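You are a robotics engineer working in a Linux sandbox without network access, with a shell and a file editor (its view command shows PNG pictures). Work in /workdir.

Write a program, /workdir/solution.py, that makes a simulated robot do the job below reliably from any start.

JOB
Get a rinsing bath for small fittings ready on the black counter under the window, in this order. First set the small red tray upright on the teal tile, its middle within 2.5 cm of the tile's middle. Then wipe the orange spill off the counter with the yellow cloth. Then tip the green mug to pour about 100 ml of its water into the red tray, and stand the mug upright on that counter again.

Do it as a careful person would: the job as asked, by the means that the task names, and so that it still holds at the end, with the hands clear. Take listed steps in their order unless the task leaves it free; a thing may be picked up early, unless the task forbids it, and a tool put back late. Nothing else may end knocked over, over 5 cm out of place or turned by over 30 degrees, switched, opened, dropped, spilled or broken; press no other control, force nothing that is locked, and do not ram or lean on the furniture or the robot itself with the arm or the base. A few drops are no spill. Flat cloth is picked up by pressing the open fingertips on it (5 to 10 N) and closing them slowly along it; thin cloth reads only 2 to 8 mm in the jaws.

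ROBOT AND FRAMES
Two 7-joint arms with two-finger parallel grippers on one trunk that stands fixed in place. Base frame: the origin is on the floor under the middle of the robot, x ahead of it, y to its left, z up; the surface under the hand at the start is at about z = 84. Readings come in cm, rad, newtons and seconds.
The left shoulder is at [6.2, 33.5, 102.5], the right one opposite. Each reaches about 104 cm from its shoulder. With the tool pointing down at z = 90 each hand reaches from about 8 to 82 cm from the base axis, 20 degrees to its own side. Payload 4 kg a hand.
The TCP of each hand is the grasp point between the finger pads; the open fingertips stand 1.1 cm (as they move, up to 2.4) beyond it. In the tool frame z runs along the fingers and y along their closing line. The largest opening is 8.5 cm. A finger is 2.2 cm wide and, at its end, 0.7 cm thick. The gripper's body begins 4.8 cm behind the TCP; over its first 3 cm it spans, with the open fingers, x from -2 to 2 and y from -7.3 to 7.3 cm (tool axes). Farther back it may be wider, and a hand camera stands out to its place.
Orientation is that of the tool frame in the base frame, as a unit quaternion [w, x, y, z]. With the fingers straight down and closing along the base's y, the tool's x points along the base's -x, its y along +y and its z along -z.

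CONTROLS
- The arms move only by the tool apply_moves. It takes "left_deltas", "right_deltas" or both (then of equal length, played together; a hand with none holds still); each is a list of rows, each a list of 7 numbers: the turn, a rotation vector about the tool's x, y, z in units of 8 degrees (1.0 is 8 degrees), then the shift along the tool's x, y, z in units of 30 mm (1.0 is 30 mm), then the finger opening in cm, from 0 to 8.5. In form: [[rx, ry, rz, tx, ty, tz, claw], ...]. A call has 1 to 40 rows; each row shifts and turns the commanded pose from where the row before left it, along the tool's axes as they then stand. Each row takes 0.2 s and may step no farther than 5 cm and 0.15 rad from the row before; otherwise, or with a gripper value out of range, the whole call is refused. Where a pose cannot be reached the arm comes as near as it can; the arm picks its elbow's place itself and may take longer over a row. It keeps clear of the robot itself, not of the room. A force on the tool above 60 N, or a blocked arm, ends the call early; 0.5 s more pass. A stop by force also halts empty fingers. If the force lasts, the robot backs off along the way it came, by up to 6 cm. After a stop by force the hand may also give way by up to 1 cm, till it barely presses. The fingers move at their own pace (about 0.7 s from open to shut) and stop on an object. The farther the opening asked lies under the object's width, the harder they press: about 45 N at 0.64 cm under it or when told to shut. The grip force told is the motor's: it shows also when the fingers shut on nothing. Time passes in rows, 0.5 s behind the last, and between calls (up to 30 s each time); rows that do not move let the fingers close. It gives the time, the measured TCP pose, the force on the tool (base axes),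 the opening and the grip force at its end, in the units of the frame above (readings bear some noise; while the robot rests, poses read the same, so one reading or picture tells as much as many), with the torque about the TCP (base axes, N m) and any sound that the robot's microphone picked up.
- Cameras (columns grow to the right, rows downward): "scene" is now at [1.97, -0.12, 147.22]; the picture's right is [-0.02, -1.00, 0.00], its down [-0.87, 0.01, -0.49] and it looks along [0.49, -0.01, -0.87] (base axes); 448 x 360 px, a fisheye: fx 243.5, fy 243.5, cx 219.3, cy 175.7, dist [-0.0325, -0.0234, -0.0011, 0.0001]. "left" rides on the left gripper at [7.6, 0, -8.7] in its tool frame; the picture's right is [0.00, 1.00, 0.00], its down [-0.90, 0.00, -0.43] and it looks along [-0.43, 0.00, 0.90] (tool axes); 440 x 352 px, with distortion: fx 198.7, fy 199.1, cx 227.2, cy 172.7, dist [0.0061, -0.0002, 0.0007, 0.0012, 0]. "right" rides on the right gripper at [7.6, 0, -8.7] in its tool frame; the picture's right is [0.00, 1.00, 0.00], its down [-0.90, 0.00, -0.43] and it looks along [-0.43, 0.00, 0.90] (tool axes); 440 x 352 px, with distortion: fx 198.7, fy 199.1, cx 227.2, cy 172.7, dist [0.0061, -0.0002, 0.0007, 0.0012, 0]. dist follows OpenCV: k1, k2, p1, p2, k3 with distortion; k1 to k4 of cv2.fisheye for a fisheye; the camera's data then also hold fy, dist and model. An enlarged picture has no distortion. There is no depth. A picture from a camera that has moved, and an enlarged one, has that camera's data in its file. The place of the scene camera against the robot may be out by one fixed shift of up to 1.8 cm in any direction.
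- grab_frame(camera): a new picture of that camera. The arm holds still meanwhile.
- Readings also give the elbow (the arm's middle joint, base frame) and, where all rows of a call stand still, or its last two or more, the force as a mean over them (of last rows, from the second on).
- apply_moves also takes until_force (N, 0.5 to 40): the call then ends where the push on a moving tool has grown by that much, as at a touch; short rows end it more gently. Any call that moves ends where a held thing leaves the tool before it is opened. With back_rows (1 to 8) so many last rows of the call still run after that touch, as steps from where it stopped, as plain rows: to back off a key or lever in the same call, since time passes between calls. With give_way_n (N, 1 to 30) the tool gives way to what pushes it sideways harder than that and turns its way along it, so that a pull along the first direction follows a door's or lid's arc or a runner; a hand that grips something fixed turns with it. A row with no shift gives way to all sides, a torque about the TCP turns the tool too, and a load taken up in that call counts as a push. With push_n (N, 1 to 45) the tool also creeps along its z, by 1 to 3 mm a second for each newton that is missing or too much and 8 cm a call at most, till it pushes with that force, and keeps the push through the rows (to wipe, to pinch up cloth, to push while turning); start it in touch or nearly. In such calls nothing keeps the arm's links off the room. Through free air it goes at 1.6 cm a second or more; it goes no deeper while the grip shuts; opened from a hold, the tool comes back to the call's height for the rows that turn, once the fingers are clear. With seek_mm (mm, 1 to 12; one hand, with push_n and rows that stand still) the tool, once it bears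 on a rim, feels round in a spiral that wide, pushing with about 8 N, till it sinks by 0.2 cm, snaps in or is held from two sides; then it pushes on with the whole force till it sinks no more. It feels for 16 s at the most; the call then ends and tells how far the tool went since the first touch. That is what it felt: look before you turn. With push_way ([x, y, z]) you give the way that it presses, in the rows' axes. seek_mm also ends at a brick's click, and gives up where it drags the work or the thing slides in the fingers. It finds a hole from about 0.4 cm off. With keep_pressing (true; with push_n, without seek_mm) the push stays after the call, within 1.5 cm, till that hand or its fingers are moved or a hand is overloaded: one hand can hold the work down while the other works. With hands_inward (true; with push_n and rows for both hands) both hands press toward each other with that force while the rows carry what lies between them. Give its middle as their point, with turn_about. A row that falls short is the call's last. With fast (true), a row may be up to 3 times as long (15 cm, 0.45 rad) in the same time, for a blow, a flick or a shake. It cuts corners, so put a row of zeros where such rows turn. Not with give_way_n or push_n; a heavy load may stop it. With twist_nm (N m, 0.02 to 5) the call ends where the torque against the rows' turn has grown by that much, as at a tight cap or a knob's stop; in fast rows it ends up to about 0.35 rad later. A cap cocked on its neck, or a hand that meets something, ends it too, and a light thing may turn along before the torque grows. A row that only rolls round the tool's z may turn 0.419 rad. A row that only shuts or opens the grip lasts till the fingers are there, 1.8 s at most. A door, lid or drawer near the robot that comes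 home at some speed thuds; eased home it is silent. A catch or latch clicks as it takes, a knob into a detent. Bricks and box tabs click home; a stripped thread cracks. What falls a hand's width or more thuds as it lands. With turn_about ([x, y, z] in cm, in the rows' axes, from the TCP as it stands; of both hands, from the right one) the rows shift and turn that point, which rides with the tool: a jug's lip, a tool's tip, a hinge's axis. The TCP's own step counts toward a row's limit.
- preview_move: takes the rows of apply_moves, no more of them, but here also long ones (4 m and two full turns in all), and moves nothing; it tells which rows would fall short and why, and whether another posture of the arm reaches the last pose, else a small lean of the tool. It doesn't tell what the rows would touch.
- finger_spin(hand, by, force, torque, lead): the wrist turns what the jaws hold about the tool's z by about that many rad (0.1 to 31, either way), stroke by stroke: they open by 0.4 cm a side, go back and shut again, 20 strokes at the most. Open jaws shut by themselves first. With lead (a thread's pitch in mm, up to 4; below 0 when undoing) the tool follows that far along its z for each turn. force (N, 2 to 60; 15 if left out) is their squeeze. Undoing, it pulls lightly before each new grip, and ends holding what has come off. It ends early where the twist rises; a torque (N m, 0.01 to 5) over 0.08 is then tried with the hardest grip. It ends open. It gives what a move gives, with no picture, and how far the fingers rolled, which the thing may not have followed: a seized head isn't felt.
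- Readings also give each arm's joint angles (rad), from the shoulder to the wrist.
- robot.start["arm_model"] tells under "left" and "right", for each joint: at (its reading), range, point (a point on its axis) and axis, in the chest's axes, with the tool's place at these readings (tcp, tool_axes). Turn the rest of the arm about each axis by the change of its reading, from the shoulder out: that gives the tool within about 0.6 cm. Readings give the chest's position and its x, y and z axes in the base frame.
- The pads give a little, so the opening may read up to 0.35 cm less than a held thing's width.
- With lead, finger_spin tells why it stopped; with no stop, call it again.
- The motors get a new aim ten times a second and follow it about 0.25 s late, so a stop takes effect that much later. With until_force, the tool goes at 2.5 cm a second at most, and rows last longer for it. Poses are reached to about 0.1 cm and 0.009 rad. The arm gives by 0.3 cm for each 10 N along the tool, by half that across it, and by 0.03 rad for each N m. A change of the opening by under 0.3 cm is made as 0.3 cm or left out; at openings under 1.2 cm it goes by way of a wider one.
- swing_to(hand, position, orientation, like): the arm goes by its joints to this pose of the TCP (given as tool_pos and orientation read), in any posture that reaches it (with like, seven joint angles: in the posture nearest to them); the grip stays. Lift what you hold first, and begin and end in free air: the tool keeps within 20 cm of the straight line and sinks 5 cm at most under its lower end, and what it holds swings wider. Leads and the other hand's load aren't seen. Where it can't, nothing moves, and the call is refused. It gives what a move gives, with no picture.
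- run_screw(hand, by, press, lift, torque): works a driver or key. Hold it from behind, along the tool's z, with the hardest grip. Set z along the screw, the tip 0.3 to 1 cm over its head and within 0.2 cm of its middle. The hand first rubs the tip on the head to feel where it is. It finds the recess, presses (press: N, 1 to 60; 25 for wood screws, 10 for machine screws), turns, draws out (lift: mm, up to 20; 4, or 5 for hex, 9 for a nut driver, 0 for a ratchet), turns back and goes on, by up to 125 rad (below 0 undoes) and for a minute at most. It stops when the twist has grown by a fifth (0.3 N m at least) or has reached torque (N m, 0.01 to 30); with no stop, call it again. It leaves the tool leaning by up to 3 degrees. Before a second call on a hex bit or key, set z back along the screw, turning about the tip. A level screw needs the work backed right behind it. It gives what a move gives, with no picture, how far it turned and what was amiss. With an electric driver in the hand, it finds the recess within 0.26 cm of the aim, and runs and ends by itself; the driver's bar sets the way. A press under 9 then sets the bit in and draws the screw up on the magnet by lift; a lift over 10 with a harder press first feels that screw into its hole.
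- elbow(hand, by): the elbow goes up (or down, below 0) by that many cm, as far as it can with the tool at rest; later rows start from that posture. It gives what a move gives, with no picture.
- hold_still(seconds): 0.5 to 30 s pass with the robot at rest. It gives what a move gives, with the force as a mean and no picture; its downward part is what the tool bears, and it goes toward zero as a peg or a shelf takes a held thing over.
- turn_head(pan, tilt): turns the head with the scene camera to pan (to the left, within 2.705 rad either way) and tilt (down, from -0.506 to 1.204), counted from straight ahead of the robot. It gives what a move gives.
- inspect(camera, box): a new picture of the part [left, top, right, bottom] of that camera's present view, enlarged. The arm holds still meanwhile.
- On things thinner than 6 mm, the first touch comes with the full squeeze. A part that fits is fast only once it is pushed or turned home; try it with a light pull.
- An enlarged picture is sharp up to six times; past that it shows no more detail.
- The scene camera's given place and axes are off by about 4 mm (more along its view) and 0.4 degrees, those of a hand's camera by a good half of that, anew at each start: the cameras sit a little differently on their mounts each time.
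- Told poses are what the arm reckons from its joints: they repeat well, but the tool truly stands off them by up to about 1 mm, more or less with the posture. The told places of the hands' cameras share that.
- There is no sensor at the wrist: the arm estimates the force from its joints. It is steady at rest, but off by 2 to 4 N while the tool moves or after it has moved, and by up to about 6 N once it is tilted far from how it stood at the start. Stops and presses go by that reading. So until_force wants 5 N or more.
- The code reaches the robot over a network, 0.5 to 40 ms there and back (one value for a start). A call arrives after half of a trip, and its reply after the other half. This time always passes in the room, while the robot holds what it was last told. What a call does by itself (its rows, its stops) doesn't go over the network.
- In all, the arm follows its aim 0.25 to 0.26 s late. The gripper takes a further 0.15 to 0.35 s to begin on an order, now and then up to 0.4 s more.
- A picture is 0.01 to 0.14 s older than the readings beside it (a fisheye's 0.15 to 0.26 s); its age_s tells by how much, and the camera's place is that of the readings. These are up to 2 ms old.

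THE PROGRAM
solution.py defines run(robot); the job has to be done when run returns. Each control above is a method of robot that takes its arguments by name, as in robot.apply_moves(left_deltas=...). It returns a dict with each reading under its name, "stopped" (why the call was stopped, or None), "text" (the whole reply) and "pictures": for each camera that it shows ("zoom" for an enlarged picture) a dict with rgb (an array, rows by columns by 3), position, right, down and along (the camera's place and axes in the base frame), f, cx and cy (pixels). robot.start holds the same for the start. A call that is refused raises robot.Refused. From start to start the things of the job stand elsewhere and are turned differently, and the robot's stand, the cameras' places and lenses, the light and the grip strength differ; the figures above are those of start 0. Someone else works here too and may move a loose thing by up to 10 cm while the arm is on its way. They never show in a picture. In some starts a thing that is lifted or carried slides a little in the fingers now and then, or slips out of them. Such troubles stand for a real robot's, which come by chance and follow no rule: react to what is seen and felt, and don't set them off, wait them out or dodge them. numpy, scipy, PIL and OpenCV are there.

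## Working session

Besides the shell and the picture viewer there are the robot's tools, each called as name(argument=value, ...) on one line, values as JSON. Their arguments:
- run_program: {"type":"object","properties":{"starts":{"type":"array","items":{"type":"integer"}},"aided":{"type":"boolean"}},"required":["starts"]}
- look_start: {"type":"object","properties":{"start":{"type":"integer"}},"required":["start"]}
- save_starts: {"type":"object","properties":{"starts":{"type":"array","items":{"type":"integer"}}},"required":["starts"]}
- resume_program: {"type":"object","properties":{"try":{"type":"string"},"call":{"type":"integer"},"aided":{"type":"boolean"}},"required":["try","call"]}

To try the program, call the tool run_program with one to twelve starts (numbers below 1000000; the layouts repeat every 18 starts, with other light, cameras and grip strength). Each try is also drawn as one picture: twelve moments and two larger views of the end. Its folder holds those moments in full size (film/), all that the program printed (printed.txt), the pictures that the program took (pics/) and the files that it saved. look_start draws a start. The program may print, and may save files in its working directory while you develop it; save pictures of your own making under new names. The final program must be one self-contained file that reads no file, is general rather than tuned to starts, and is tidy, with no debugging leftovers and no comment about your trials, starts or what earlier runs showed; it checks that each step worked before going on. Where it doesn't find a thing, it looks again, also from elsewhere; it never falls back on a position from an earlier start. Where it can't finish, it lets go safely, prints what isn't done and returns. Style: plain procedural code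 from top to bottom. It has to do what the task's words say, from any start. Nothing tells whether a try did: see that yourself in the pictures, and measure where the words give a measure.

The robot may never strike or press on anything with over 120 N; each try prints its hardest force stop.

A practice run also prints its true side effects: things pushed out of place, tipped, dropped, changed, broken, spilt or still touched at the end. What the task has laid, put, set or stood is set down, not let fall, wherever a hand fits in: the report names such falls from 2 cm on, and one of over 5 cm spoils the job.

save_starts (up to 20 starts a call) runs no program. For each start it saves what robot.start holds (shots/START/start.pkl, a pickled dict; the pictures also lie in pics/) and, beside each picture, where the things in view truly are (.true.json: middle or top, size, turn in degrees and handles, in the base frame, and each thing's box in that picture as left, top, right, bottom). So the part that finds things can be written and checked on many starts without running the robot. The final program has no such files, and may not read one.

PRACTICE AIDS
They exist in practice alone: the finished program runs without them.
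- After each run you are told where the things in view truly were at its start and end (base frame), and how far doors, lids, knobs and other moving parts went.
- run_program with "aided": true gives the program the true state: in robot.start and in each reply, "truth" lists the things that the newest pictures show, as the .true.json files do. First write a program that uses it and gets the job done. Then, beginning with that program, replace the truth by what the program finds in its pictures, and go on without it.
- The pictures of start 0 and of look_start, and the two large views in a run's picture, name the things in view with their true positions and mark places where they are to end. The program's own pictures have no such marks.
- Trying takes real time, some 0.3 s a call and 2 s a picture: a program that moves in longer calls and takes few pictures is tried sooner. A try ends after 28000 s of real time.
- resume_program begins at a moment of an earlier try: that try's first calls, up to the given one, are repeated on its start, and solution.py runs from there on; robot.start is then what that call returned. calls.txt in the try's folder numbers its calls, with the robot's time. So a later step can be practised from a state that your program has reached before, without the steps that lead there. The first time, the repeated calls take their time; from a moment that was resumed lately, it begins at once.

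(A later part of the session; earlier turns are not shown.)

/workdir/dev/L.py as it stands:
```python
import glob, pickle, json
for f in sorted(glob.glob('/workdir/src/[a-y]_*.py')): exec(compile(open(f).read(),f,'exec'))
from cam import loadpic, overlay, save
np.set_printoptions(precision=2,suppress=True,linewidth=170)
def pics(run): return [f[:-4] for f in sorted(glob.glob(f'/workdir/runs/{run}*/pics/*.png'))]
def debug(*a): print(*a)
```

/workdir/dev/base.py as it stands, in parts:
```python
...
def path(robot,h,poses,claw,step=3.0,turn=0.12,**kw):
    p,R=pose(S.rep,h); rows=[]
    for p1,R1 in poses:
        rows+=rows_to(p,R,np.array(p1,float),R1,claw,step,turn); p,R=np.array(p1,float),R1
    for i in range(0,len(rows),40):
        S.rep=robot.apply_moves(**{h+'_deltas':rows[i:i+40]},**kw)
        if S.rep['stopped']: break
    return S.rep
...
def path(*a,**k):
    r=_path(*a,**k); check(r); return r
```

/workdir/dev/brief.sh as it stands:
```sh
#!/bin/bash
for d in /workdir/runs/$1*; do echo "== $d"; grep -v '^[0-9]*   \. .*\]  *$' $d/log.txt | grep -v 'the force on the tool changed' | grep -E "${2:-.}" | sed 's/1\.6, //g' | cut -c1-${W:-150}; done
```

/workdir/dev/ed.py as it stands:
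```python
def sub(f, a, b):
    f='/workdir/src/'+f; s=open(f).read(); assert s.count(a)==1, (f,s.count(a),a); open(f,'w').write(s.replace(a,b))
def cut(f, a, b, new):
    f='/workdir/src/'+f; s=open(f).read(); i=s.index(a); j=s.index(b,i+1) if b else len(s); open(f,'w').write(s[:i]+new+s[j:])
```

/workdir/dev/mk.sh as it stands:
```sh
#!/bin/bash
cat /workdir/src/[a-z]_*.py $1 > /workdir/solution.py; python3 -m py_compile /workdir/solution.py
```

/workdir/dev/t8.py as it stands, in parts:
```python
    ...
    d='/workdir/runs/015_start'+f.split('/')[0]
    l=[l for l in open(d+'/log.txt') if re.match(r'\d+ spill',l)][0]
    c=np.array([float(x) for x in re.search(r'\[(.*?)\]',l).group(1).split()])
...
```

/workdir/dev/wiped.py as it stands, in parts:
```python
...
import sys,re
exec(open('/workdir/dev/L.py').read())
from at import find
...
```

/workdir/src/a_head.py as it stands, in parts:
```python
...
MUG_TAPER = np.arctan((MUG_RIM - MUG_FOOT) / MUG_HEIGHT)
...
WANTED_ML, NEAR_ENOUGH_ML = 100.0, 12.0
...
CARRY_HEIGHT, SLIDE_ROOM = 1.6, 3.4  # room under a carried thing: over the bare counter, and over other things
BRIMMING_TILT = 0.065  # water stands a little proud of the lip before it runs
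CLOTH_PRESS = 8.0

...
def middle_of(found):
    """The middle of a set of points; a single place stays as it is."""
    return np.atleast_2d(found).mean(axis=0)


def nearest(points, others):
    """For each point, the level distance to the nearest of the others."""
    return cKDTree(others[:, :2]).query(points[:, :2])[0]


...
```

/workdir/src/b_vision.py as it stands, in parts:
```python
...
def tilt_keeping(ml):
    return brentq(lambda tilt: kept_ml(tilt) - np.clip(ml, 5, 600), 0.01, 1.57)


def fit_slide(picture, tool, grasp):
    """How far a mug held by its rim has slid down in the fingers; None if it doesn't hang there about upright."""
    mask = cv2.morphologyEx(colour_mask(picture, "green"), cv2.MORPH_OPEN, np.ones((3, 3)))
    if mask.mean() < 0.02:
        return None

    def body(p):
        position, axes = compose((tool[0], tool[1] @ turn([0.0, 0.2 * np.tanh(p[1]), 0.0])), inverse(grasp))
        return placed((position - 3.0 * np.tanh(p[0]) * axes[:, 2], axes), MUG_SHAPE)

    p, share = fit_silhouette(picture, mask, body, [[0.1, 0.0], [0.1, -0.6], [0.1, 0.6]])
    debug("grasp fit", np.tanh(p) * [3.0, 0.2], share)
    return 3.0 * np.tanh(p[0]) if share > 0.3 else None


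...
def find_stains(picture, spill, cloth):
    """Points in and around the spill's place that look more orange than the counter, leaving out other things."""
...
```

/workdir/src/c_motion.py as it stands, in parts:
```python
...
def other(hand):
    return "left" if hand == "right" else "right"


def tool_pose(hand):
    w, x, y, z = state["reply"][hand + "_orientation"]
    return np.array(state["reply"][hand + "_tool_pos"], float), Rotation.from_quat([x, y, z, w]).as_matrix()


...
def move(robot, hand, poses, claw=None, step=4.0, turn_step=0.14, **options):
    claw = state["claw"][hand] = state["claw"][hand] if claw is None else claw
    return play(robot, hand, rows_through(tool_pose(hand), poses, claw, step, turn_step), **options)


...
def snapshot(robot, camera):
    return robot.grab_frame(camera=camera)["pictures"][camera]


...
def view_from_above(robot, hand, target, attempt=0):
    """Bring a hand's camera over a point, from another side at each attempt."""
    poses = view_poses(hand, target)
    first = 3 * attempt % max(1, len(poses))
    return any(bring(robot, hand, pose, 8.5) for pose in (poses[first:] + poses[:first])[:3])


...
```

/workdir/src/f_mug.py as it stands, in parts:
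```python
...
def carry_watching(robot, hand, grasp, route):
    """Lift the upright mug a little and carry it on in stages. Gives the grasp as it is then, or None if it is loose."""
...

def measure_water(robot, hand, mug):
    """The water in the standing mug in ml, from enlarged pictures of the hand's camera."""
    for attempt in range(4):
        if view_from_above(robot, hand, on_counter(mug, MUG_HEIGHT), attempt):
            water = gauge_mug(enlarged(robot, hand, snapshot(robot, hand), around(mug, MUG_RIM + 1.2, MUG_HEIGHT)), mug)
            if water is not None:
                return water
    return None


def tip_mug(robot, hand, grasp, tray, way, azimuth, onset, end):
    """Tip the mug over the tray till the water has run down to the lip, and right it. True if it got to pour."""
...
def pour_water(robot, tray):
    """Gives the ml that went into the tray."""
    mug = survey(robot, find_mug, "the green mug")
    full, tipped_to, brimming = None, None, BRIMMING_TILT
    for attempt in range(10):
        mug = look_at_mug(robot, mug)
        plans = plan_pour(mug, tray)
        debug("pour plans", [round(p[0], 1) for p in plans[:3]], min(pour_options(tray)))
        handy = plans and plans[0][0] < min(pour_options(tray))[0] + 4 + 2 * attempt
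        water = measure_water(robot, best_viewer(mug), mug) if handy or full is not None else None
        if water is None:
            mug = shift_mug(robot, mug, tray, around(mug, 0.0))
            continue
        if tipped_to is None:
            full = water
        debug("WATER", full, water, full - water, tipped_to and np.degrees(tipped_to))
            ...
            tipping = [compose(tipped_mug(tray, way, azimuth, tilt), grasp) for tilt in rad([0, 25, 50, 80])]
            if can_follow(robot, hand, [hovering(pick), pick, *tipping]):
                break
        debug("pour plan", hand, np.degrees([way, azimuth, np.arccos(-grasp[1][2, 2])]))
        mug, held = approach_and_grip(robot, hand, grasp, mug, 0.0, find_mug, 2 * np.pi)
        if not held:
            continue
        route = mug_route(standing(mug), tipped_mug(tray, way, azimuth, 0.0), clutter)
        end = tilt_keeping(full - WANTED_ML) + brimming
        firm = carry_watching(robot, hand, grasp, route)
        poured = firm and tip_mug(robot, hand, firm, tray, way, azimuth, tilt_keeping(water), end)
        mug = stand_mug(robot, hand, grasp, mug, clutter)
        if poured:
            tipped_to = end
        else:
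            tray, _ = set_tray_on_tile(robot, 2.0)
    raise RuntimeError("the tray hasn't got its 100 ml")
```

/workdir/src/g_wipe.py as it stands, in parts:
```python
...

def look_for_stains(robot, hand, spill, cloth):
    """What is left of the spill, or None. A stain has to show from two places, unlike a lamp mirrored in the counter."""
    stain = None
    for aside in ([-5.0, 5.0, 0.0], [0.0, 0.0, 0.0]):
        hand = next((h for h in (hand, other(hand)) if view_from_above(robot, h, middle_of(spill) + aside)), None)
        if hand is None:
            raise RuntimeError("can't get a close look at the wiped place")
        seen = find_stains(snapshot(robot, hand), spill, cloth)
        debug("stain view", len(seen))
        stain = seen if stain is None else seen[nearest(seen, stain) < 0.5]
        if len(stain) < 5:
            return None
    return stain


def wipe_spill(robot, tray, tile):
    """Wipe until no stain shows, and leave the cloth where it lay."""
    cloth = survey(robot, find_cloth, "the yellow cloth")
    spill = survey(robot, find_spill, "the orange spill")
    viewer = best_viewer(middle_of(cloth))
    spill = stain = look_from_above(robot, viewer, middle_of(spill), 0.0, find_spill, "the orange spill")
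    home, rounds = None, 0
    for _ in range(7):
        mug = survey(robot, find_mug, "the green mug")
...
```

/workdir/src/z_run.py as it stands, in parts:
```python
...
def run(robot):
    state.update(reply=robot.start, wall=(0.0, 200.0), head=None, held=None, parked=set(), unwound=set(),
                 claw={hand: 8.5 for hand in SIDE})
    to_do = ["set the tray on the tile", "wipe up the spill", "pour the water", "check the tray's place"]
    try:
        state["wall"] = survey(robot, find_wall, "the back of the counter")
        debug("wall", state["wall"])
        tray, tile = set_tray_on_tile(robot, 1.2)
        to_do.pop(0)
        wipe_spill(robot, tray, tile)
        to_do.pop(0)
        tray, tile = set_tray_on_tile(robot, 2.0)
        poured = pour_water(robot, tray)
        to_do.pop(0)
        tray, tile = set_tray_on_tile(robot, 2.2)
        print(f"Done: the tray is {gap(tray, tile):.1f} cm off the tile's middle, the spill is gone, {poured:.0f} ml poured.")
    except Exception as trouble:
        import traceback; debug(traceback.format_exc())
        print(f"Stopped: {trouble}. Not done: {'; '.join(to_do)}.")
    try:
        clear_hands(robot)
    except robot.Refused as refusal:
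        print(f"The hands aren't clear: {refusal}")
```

View /workdir/viz/t.png

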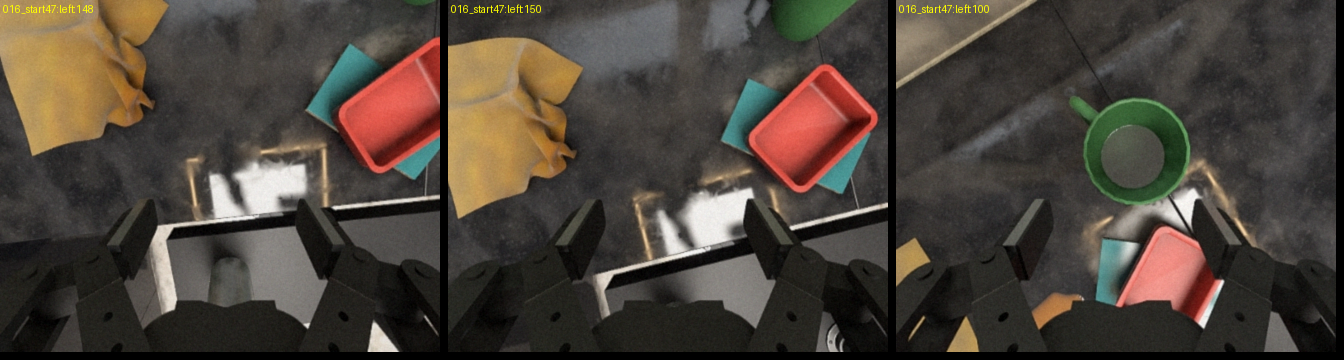

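```bash
cd /workdir && python3 - <<'E'
import sys; sys.path.insert(0,'/workdir/dev')
from ed import *
cut('g_wipe.py','def look_for_stains','def wipe_spill','''def look_for_stains(robot, hand, spill, cloth):
    """What is left of the spill, or None. A stain stays put as the camera moves, unlike a lamp mirrored in the counter."""
    step = np.array([4.0, -4.0, 0.0])
    hand = next((h for h in (hand, other(hand)) if view_from_above(robot, h, middle_of(spill) - step)), None)
    if hand is None:
        raise RuntimeError("can't get a close look at the wiped place")
    stain = find_stains(snapshot(robot, hand), spill, cloth)
    for _ in range(2):
        debug("stain view", len(stain))
        if len(stain) >= 5:
            position, axes = tool_pose(hand)
            move(robot, hand, [(position + step, axes)])
            seen = find_stains(snapshot(robot, hand), spill, cloth)
            stain = seen[nearest(seen, stain) < 0.5]
    return stain if len(stain) >= 5 else None


''')
E
cd dev; cat > pourstat.py <<'E'
exec(open('/workdir/dev/L.py').read())
import re,sys
rows=[]
for d in sorted(sum([glob.glob(f'/workdir/runs/{r}*') for r in sys.argv[1:]],[])):
    L=open(d+'/log.txt').read().split('\n'); plan=tilt=None; fit=None
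    for i,l in enumerate(L):
        w=l.split()
        if 'pour plan ' in l: plan=l[l.index('[')+1:-1].split(); hand=w[3]
        if 'grasp fit' in l and tilt is None: fit=l[l.index('[')+1:l.index(']')].split()
        if 'true mug' in l and float(w[-1])>50: tilt=float(w[-1])
        if 'WATER' in l and w[-1]!='None':
            full,left,cmd=float(w[2]),float(w[3]),float(w[5]); eq=np.degrees(tilt_keeping(left))
            print(d[14:],'full %.0f got %.0f cmd %.1f true %s  cmd-eq %.1f true-eq %.1f'%(full,full-left,cmd,tilt,cmd-eq,(tilt or 0)-eq),hand,plan,fit); break
E
python3 pourstat.py 014 015 016 | sort -k5 -n | tr -d "'"
```

```text
015_start27 full 200 got 81 cmd 74.1 true 73.0  cmd-eq 5.7 true-eq 4.6 right [269.18, -50., 27.22] [1., 0.16]
015_start21 full 207 got 90 cmd 73.4 true 72.0  cmd-eq 4.7 true-eq 3.3 right [-61.87, -100., 10.61] [-0.28, -0.02]
014_start13 full 201 got 91 cmd 74.1 true 73.0  cmd-eq 4.7 true-eq 3.7 right [256.09, 120., 10.61] [-0.15, -0.]
014_start5 full 190 got 91 cmd 75.2 true 74.0  cmd-eq 4.7 true-eq 3.4 right [256.13, 120., 10.61] [0.49, -0.02]
015_start4 full 192 got 93 cmd 74.9 true 74.0  cmd-eq 4.5 true-eq 3.6 right [60.92, -50., 10.61] [-0.41, 0.02]
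016_start38 full 247 got 93 cmd 69.4 true 68.0  cmd-eq 4.4 true-eq 3.0 right [-89.93, -70., 10.61] [0.23, -0.02]
016_start39 full 188 got 93 cmd 75.4 true 74.0  cmd-eq 4.5 true-eq 3.1 right [-60.66, -90., 20.3] [-0.2, -0.09]
016_start45 full 199 got 95 cmd 74.2 true 73.0  cmd-eq 4.3 true-eq 3.1 right [89.54, 90., 27.22] [0.16, 0.02]
015_start28 full 237 got 97 cmd 70.3 true 69.0  cmd-eq 4.0 true-eq 2.6 right [-78.76, 120., 10.61] [0.02, 0.01]
015_start8 full 246 got 98 cmd 69.5 true 68.0  cmd-eq 3.9 true-eq 2.4 right [104.11, -80., 10.61] [0.02, 0.]
016_start41 full 189 got 98 cmd 75.3 true 75.0  cmd-eq 3.9 true-eq 3.6 right [255.61, 120., 3.58] [-0.38, -0.]
016_start46 full 245 got 99 cmd 69.6 true 69.0  cmd-eq 3.8 true-eq 3.2 right [-71.91, 120., 10.61] [0.64, -0.04]
016_start52 full 193 got 99 cmd 74.9 true 74.0  cmd-eq 3.8 true-eq 2.9 right [90.72, 90., 10.61] [-0.55, -0.]
014_start1 full 245 got 100 cmd 69.6 true 69.0  cmd-eq 3.8 true-eq 3.2 right [121.49, -40., 3.58] [0.79, -0.06]
014_start14 full 234 got 100 cmd 70.7 true 70.0  cmd-eq 3.7 true-eq 3.1 right [-75.73, -40., 10.61] [0.82, -0.01]
014_start16 full 215 got 100 cmd 72.6 true 72.0  cmd-eq 3.8 true-eq 3.2 right [-89.9, -90., 10.61] [0.72, 0.04]
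016_start49 full 233 got 100 cmd 70.8 true 70.0  cmd-eq 3.7 true-eq 2.9 right [255.42, 120., 10.61] [0.27, -0.03]
014_start10 full 229 got 101 cmd 71.2 true 70.0  cmd-eq 3.7 true-eq 2.5 right [-79.82, 120., 10.61] [0.26, 0.02]
015_start14 full 234 got 101 cmd 70.6 true 70.0  cmd-eq 3.7 true-eq 3.0 right [104.39, 120., 10.61] [-0.72, 0.]
015_start15 full 217 got 102 cmd 72.3 true 72.0  cmd-eq 3.5 true-eq 3.1 right [59.91, 120., 20.3] [-0.1, -0.08]
016_start24 full 229 got 102 cmd 71.2 true 71.0  cmd-eq 3.6 true-eq 3.4 right [104.87, 40., 3.58] [0.66, 0.01]
014_start2 full 217 got 104 cmd 72.3 true 72.0  cmd-eq 3.3 true-eq 3.0 right [90.42, 60., 27.22] [0.09, 0.1]
015_start12 full 192 got 104 cmd 75.0 true 75.0  cmd-eq 3.3 true-eq 3.3 right [104.73, -40., 3.58] [0.41, -0.02]
015_start29 full 211 got 106 cmd 73.0 true 73.0  cmd-eq 3.0 true-eq 3.1 right [-59.03, 120., 3.58] [0.28, 0.01]
014_start11 full 187 got 107 cmd 75.5 true 76.0  cmd-eq 2.9 true-eq 3.4 right [-59.13, 120., 3.58] [0.13, -0.02]
015_start7 full 220 got 107 cmd 72.0 true 72.0  cmd-eq 3.0 true-eq 3.0 right [118.54, -50., 3.58] [0.11, -0.04]
016_start42 full 247 got 108 cmd 69.4 true 70.0  cmd-eq 3.0 true-eq 3.6 right [121.57, 50., 3.58] [-0.08, 0.01]
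016_start36 full 227 got 110 cmd 71.3 true 71.0  cmd-eq 2.7 true-eq 2.4 right [119.86, 100., 3.58] [0.42, -0.03]
015_start17 full 225 got 112 cmd 71.6 true 72.0  cmd-eq 2.5 true-eq 2.9 right [104.31, 120., 3.58] [0.33, -0.02]
016_start37 full 251 got 117 cmd 69.0 true 69.0  cmd-eq 2.1 true-eq 2.1 right [120.57, -40., 3.58] [0.68, -0.05]
```

```bash
cd /workdir && python3 - <<'E'
import sys; sys.path.insert(0,'/workdir/dev')
from ed import *
sub('a_head.py','''BRIMMING_TILT = 0.065  # water stands a little proud of the lip before it runs
''','''BRIMMING_TILT = 0.055  # water stands a little proud of the lip before it runs
LEANED_SAG = 0.015  # leaned fingers hold less of the wall, so the tipped mug hangs back a little
''')
sub('f_mug.py','''        end = tilt_keeping(full - WANTED_ML) + brimming
        firm = carry_watching(robot, hand, grasp, route)
        poured = firm and tip_mug(robot, hand, firm, tray, way, azimuth, tilt_keeping(water), end)
''','''        end = tilt_keeping(full - WANTED_ML) + brimming
        sag = LEANED_SAG if np.arccos(-grasp[1][2, 2]) > 2 * MUG_TAPER else 0.0
        firm = carry_watching(robot, hand, grasp, route)
        poured = firm and tip_mug(robot, hand, firm, tray, way, azimuth, tilt_keeping(water), end + sag)
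''')
sub('c_motion.py','''    except robot.Refused as refusal:
        debug("preview refused", refusal)
        return False
    if "would fall short" in text: debug("preview", text)
''','''    except robot.Refused:
        return False
''')
sub('c_motion.py','''    except robot.Refused as refusal:
        debug("swing refused", refusal)
''','''    except robot.Refused:
        debug("swing refused")
''')
sub('z_run.py','import traceback; debug(traceback.format_exc())','debug(__import__("traceback").format_exc())')
E
cat > dev/final.py <<'E'
# builds the clean solution.py from src/, without the logging
import glob,re,ast,sys
text=''.join(open(f).read().rstrip('\n')+'\n\n\n' for f in sorted(glob.glob('/workdir/src/[a-z]_*.py')) if 'x_debug' not in f)
lines=[l for l in text.split('\n') if not re.match(r'\s*(debug|trace|truth|stash)\(',l)]
text='\n'.join(lines).rstrip('\n')+'\n'
tree=ast.parse(text)
assert not re.search(r'debug|trace\b|truth|stash|open\(',text), re.findall(r'.*(?:debug|trace\b|truth|stash|open\().*',text)
names={n.id for n in ast.walk(tree) if isinstance(n,ast.Name) and isinstance(n.ctx,ast.Load)}
top=[n.name for n in tree.body if isinstance(n,ast.FunctionDef)]+[t.id for n in tree.body if isinstance(n,ast.Assign) for x in n.targets for t in ast.walk(x) if isinstance(t,ast.Name)]
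print('unused top-level:',[t for t in top if t not in names])
for f in tree.body:
    if isinstance(f,ast.FunctionDef):
        st={n.id for n in ast.walk(f) if isinstance(n,ast.Name) and isinstance(n.ctx,ast.Store)}|{a.arg for n in ast.walk(f) if isinstance(n,ast.arguments) for a in n.args}
        ld={n.id for n in ast.walk(f) if isinstance(n,ast.Name) and isinstance(n.ctx,ast.Load)}
        import builtins
        if st-ld-{'_'}: print('unused in',f.name,st-ld-{'_'})
        und=ld-st-set(top)-set(dir(builtins))-{'np','cv2','itertools','brentq','least_squares','cKDTree','Rotation','trouble','refusal'}-{n.name for n in ast.walk(f) if isinstance(n,ast.FunctionDef)}
        if und: print('undefined in',f.name,und)
print(len(text.split('\n')),'lines; longest',max(map(len,text.split('\n'))))
open(sys.argv[1] if len(sys.argv)>1 else '/workdir/solution.py','w').write(text)
E
python3 dev/final.py /tmp/final.py; dev/mk.sh
```

```text
unused top-level: ['run']
undefined in play {'options'}
undefined in move {'options'}
undefined in set_jaws {'openings'}
1327 lines; longest 126
```

```bash
cd /workdir && cat > dev/events.py <<'E'
import glob,re,sys,numpy as np
def arrs(l): return [np.array([float(x) for x in a.replace(',',' ').split()]) for a in re.findall(r'\[(.*?)\]',l)]
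for d in sorted(sum([glob.glob(f'/workdir/runs/{r}*') for r in sys.argv[1:]],[])):
    L=open(d+'/log.txt').read().split('\n'); ev=[]; tile=None
    for l in L:
        w=l.split()
        if 'hover sees' in l:
            a=arrs(l)
            if len(a)<2: ev.append(w[0]+' hover none')
            elif np.hypot(*(a[0]-a[1])[:2])>0.9: ev.append(w[0]+' hover off %.1f'%np.hypot(*(a[0]-a[1])[:2]))
        if 'tile moved' in l: ev.append(l)
        if 'true wall tile' in l:
            t=arrs(l)[0]
            if tile is not None and np.linalg.norm(t-tile)>0.8: ev.append(w[0]+' tile shifted %.1f'%np.linalg.norm(t-tile))
            tile=t
        if 'grasp fit' in l and arrs(l)[0][0]>1.2: ev.append(w[0]+' slide %.1f'%arrs(l)[0][0])
    n=lambda k:sum(k in l for l in L)
    print(d[14:],'tray',n('tray plan'),'wipe',n('wipe plan'),'shift',n('shift plan'),'pour',n('pour plan '),ev)
E
python3 dev/events.py 014 015 016
```

```text
014_start1 tray 1 wipe 1 shift 1 pour 1 []
014_start10 tray 1 wipe 1 shift 2 pour 1 ['148 slide 1.9']
014_start11 tray 2 wipe 1 shift 0 pour 1 []
014_start13 tray 1 wipe 1 shift 1 pour 1 []
014_start14 tray 1 wipe 1 shift 1 pour 1 ['28 hover off 1.1', '191 slide 1.2']
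014_start16 tray 1 wipe 1 shift 1 pour 1 []
014_start2 tray 1 wipe 1 shift 1 pour 1 []
014_start5 tray 1 wipe 1 shift 1 pour 1 []
015_start12 tray 1 wipe 1 shift 1 pour 1 []
015_start14 tray 1 wipe 1 shift 1 pour 1 []
015_start15 tray 3 wipe 1 shift 0 pour 1 ['30 hover off 9.8']
015_start17 tray 1 wipe 1 shift 1 pour 1 []
015_start21 tray 1 wipe 1 shift 0 pour 2 []
015_start24 tray 1 wipe 1 shift 1 pour 10 ['319 slide 2.0', '391 slide 2.5', '391 slide 2.6']
015_start27 tray 3 wipe 1 shift 0 pour 2 []
015_start28 tray 2 wipe 1 shift 1 pour 1 ['27 hover off 2.0', '29 hover off 5.0']
015_start29 tray 1 wipe 2 shift 0 pour 1 []
015_start4 tray 1 wipe 1 shift 0 pour 1 []
015_start7 tray 1 wipe 1 shift 1 pour 1 []
015_start8 tray 1 wipe 1 shift 1 pour 1 []
016_start24 tray 1 wipe 1 shift 1 pour 2 []
016_start36 tray 2 wipe 1 shift 1 pour 1 ['26 hover off 5.4']
016_start37 tray 1 wipe 1 shift 1 pour 1 []
016_start38 tray 1 wipe 1 shift 2 pour 1 []
016_start39 tray 1 wipe 1 shift 0 pour 1 []
016_start41 tray 1 wipe 1 shift 1 pour 1 []
016_start42 tray 1 wipe 1 shift 1 pour 1 []
016_start45 tray 1 wipe 1 shift 0 pour 1 []
016_start46 tray 2 wipe 2 shift 1 pour 1 ['27 hover off 3.8']
016_start47 tray 2 wipe 7 shift 0 pour 0 []
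016_start49 tray 1 wipe 1 shift 1 pour 1 []
016_start52 tray 1 wipe 1 shift 1 pour 1 []
```

```bash
cd /workdir; W=130 dev/brief.sh 016_start24 'WATER|pour plan |grasp fit|stays|true mug|sound' | sed -n '8,26p'; W=130 dev/brief.sh 015_start21 'WATER|pour plan |grasp fit|stays|true mug|hover|sound' | sed -n '4,20p';  W=130 dev/brief.sh 016_start38 'shift plan|grasp fit|true mug|hover|sound' | head -20; W=130 dev/brief.sh 016_start46 'wipe plan|cloth back|stain|true (tag|wall)|sound'; W=130 dev/brief.sh 015_start27 'tray plan|true tag|hover|sound' | head -14
```

```text
99 grasp fit [0.21 0.01] 0.75
99    true mug [ 57.18 -16.14  91.5 ] 60.00 0 
100 grasp fit [0.22 0.02] 0.79
100    true mug [ 60.18 -21.04  91.5 ] 60.00 0 
172    true mug [ 60.28 -21.14  90.  ] 60.00 0 
173 WATER 227.76 227.76 0.00 None
177 pour plan right [104.88  40.     3.58]
185 grasp fit [0.34 0.  ] 0.79
185    true mug [ 60.34 -21.18  90.  ] 58.00 0 
186 grasp fit [0.38 0.01] 0.79
186    true mug [ 60.44 -21.28  91.7 ] 58.00 1 
199    true mug [ 56.16 -27.26  90.  ] 54.00 0 
200 WATER 228.86 228.86 0.00 None
204 pour plan right [104.87  40.     3.58]
211 grasp fit [0.39 0.01] 0.83
211    true mug [ 56.32 -27.51  90.  ] 52.00 0 
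212 grasp fit [0.43 0.  ] 0.83
212    true mug [ 56.22 -27.51  91.6 ] 52.00 0 
214 grasp fit [0.78 0.02] 0.71
125 WATER 205.81 205.81 0.00 None
130 pour plan right [-62.18 -90.    20.3 ]
135 hover sees [70.03  2.85 -2.25] [69.97  3.18 -2.25]
140 grasp fit [-0.23 -0.04] 0.79
140    true mug [69.94  2.9  90.1 ] 48.00 1 
141 grasp fit [-0.26 -0.04] 0.79
141    true mug [69.91  2.92 91.6 ] 49.00 1 
143 grasp fit [1.1  0.09] 0.67
143    true mug [63.62 -2.99 90.2 ] 41.00 7 
159    true mug [63.69 -2.45 90.  ] 46.00 0 
160 WATER 206.83 206.83 0.00 None
165 pour plan right [ -61.87 -100.     10.61]
170 hover sees [63.66 -2.79 -2.36] [63.71 -2.76 -2.36]
175 grasp fit [-0.16 -0.02] 0.62
175    true mug [63.69 -2.65 90.1 ] 46.00 1 
176 grasp fit [-0.17 -0.01] 0.62
176    true mug [63.72 -2.78 91.7 ] 45.00 2 
== /workdir/runs/016_start38
27 hover sees [ 82.87 -24.98   1.57] [ 82.94 -24.92  -1.57]
62    true mug [79.52  3.84 90.  ] 32.00 0 
70 shift plan left [-2.67 -3.89 11.57] 27.22 [84.    0.   -2.51] [4.2, 3.2, 2.1, 1.6]
74 hover sees [79.29  3.3  -2.51] [79.08  3.8  -2.51]
80 grasp fit [-0.6  -0.11] 0.62
80    true mug [79.18  3.44 90.1 ] 29.00 1 
81 grasp fit [-0.58 -0.09] 0.58
81    true mug [79.18  3.44 91.9 ] 29.00 1 
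83 grasp fit [-0.59 -0.1 ] 0.54
83    true mug [83.88  0.04 91.5 ] 29.00 1 
100    true mug [83.9   0.11 90.  ] 28.00 0 
170    true mug [83.9   0.11 90.  ] 28.00 0 
176 shift plan left [-2.59 -3.96 11.88] 34.17 [57.   -6.   -3.05] [1.7, 1.7, 1.6]
182 hover sees [83.62 -0.4  -2.62] [83.4   0.05 -2.62]
187 grasp fit [-0.51 -0.12] 0.62
187    true mug [83.56 -0.13 90.  ] 24.00 0 
188 grasp fit [-0.56 -0.17] 0.58
188    true mug [83.56 -0.43 91.7 ] 24.00 1 
190 grasp fit [-0.53 -0.11] 0.58
== /workdir/runs/016_start46
24    true tag tray [ 80.6 -33.7  85.7] -90.00 0 
24    true wall tile [63.4 -8.5 84.4] 95.00 0 
34    true tag tray [ 85.8 -35.5  85.7] -90.00 0 
34    true wall tile [63.4 -8.5 84.4] 95.00 0 
54    true tag tray [63.4 -8.2 86.6] -75.00 0 
54    true wall tile [63.4 -8.5 84.4] 95.00 0 
75 wipe plan left [ 3.7 -7.9  0. ] [ 0.85 -0.52  0.  ] [ 0. -0. -1.]
120 cloth back [-2.67 -3.54  0.  ] 437.00
123 stain view 0
123 stains None
134 wipe plan left [2.58 3.08 0.  ] [ 0.99 -0.15  0.  ] [ 0. -0. -1.]
158 cloth back [-1.4  -1.62  0.  ] 464.00
160 stain view 0
160 stains None
169    true tag tray [64.2 -9.4 86.6] -72.00 0 
169    true wall tile [63.5 -9.  84.4] 97.00 0 
285    true tag tray [64.2 -9.4 86.6] -72.00 0 
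285    true wall tile [63.5 -9.  84.4] 97.00 0 
== /workdir/runs/015_start27
23    true tag tray [ 82.1 -28.4  85.7] -90.00 0 
28 tray plan right [-6.82  0.34  3.45] [-0.   -0.34 -0.94] 90.00 89.95
32 hover sees [ 81.97 -28.81   1.57] [ 82.11 -28.63   1.57]
49    true tag tray [ 75.2 -34.2  85.7] -96.00 0 
51 tray plan right [-6.82  0.17  3.45] [-0.   -0.17 -0.98] 90.00 89.95
55 hover sees [ 75.06 -34.33   1.47] [ 75.3  -34.41   1.47]
70    true tag tray [ 67.3 -39.4  85.7] -100.00 0 
70 tray plan right [6.82 0.   3.45] [ 0. -0. -1.] 90.00 89.95
74 hover sees [ 67.18 -39.29   1.41] [ 67.11 -39.49   1.4 ]
90    true tag tray [ 49.3 -48.4  86.6] -90.00 0 
162    true tag tray [ 49.3 -48.4  86.6] -90.00 0 
183 hover sees [ 82.58 -14.36   2.98] [ 82.66 -14.5    2.98]
235 hover sees [ 65.49 -31.29   2.62] [ 65.52 -31.48   2.62]
```

```bash
cd /workdir && python3 - <<'E'
s=open('src/f_mug.py').read()
i=s.index('def measure_water')
open('src/f_mug.py','w').write(s[:i])
open('src/h_pour.py','w').write('# ---------------------------------------------------------------- pouring\n\n'+s[i:])
E
python3 dev/final.py; cp solution.py dev/final_v1.py; python3 -c "import ast;ast.parse(open('/workdir/solution.py').read())"; grep -n '#' solution.py | cut -c1-170; awk 'length>120{n++}END{print n" long lines"}' solution.py; tail -n 45 solution.py
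```

```text
unused top-level: ['run']
undefined in play {'options'}
undefined in move {'options'}
undefined in set_jaws {'openings'}
1329 lines; longest 126
19:               (7.5, 4.5), (6.4, 3.9), (5.4, 3.6)]  # (from the axis, above the foot)
22:CARRY_HEIGHT, SLIDE_ROOM = 1.6, 3.4  # room under a carried thing: over the bare counter, and over other things
23:BRIMMING_TILT = 0.055  # water stands a little proud of the lip before it runs
24:LEANED_SAG = 0.015  # leaned fingers hold less of the wall, so the tipped mug hangs back a little
33:                       [0, 0, -24, 4.5], [0, 0, -31, 5]])  # middle in the tool's frame, radius
35:# Hue range (degrees) and least saturation, after white balance.
44:# ---------------------------------------------------------------- geometry
157:# ---------------------------------------------------------------- pictures
223:        mask &= s * v > 0.3 * np.percentile((s * v)[mask], 75)  # leaves out mirror images in the counter
510:# ---------------------------------------------------------------- arms
656:# ---------------------------------------------------------------- looking
742:# ---------------------------------------------------------------- holding things by their wall
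800:# ---------------------------------------------------------------- the tray
908:# ---------------------------------------------------------------- the mug
1075:# ---------------------------------------------------------------- the spill
1219:# ---------------------------------------------------------------- pouring
1295:# ---------------------------------------------------------------- the job
16 long lines
        sag = LEANED_SAG if np.arccos(-grasp[1][2, 2]) > 2 * MUG_TAPER else 0.0
        firm = carry_watching(robot, hand, grasp, route)
        poured = firm and tip_mug(robot, hand, firm, tray, way, azimuth, tilt_keeping(water), end + sag)
        mug = stand_mug(robot, hand, grasp, mug, clutter)
        if poured:
            tipped_to = end
        else:
            tray, _ = set_tray_on_tile(robot, 2.0)
    raise RuntimeError("the tray hasn't got its 100 ml")


# ---------------------------------------------------------------- the job

def clear_hands(robot):
    """Put back what is still held, and take both hands away."""
    if state["held"]:
        hand, gripped_at = state["held"]
        height = max(tool_pose(hand)[0][2] - gripped_at[0][2], CARRY_HEIGHT)
        move(robot, hand, [raised(gripped_at, height)], step=2.0, turn_step=0.09)
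        put_down(robot)
    for hand in SIDE:
        park(robot, hand)


def run(robot):
    state.update(reply=robot.start, wall=(0.0, 200.0), head=None, held=None, parked=set(), unwound=set(),
                 claw={hand: 8.5 for hand in SIDE})
    to_do = ["set the tray on the tile", "wipe up the spill", "pour the water", "check the tray's place"]
    try:
        state["wall"] = survey(robot, find_wall, "the back of the counter")
        tray, tile = set_tray_on_tile(robot, 1.2)
        to_do.pop(0)
        wipe_spill(robot, tray, tile)
        to_do.pop(0)
        tray, tile = set_tray_on_tile(robot, 2.0)
        poured = pour_water(robot, tray)
        to_do.pop(0)
        tray, tile = set_tray_on_tile(robot, 2.2)
        print(f"Done: the tray is {gap(tray, tile):.1f} cm off the tile's middle, the spill is gone, {poured:.0f} ml poured.")
    except Exception as trouble:
        print(f"Stopped: {trouble}. Not done: {'; '.join(to_do)}.")
    try:
        clear_hands(robot)
    except robot.Refused as refusal:
        print(f"The hands aren't clear: {refusal}")
```

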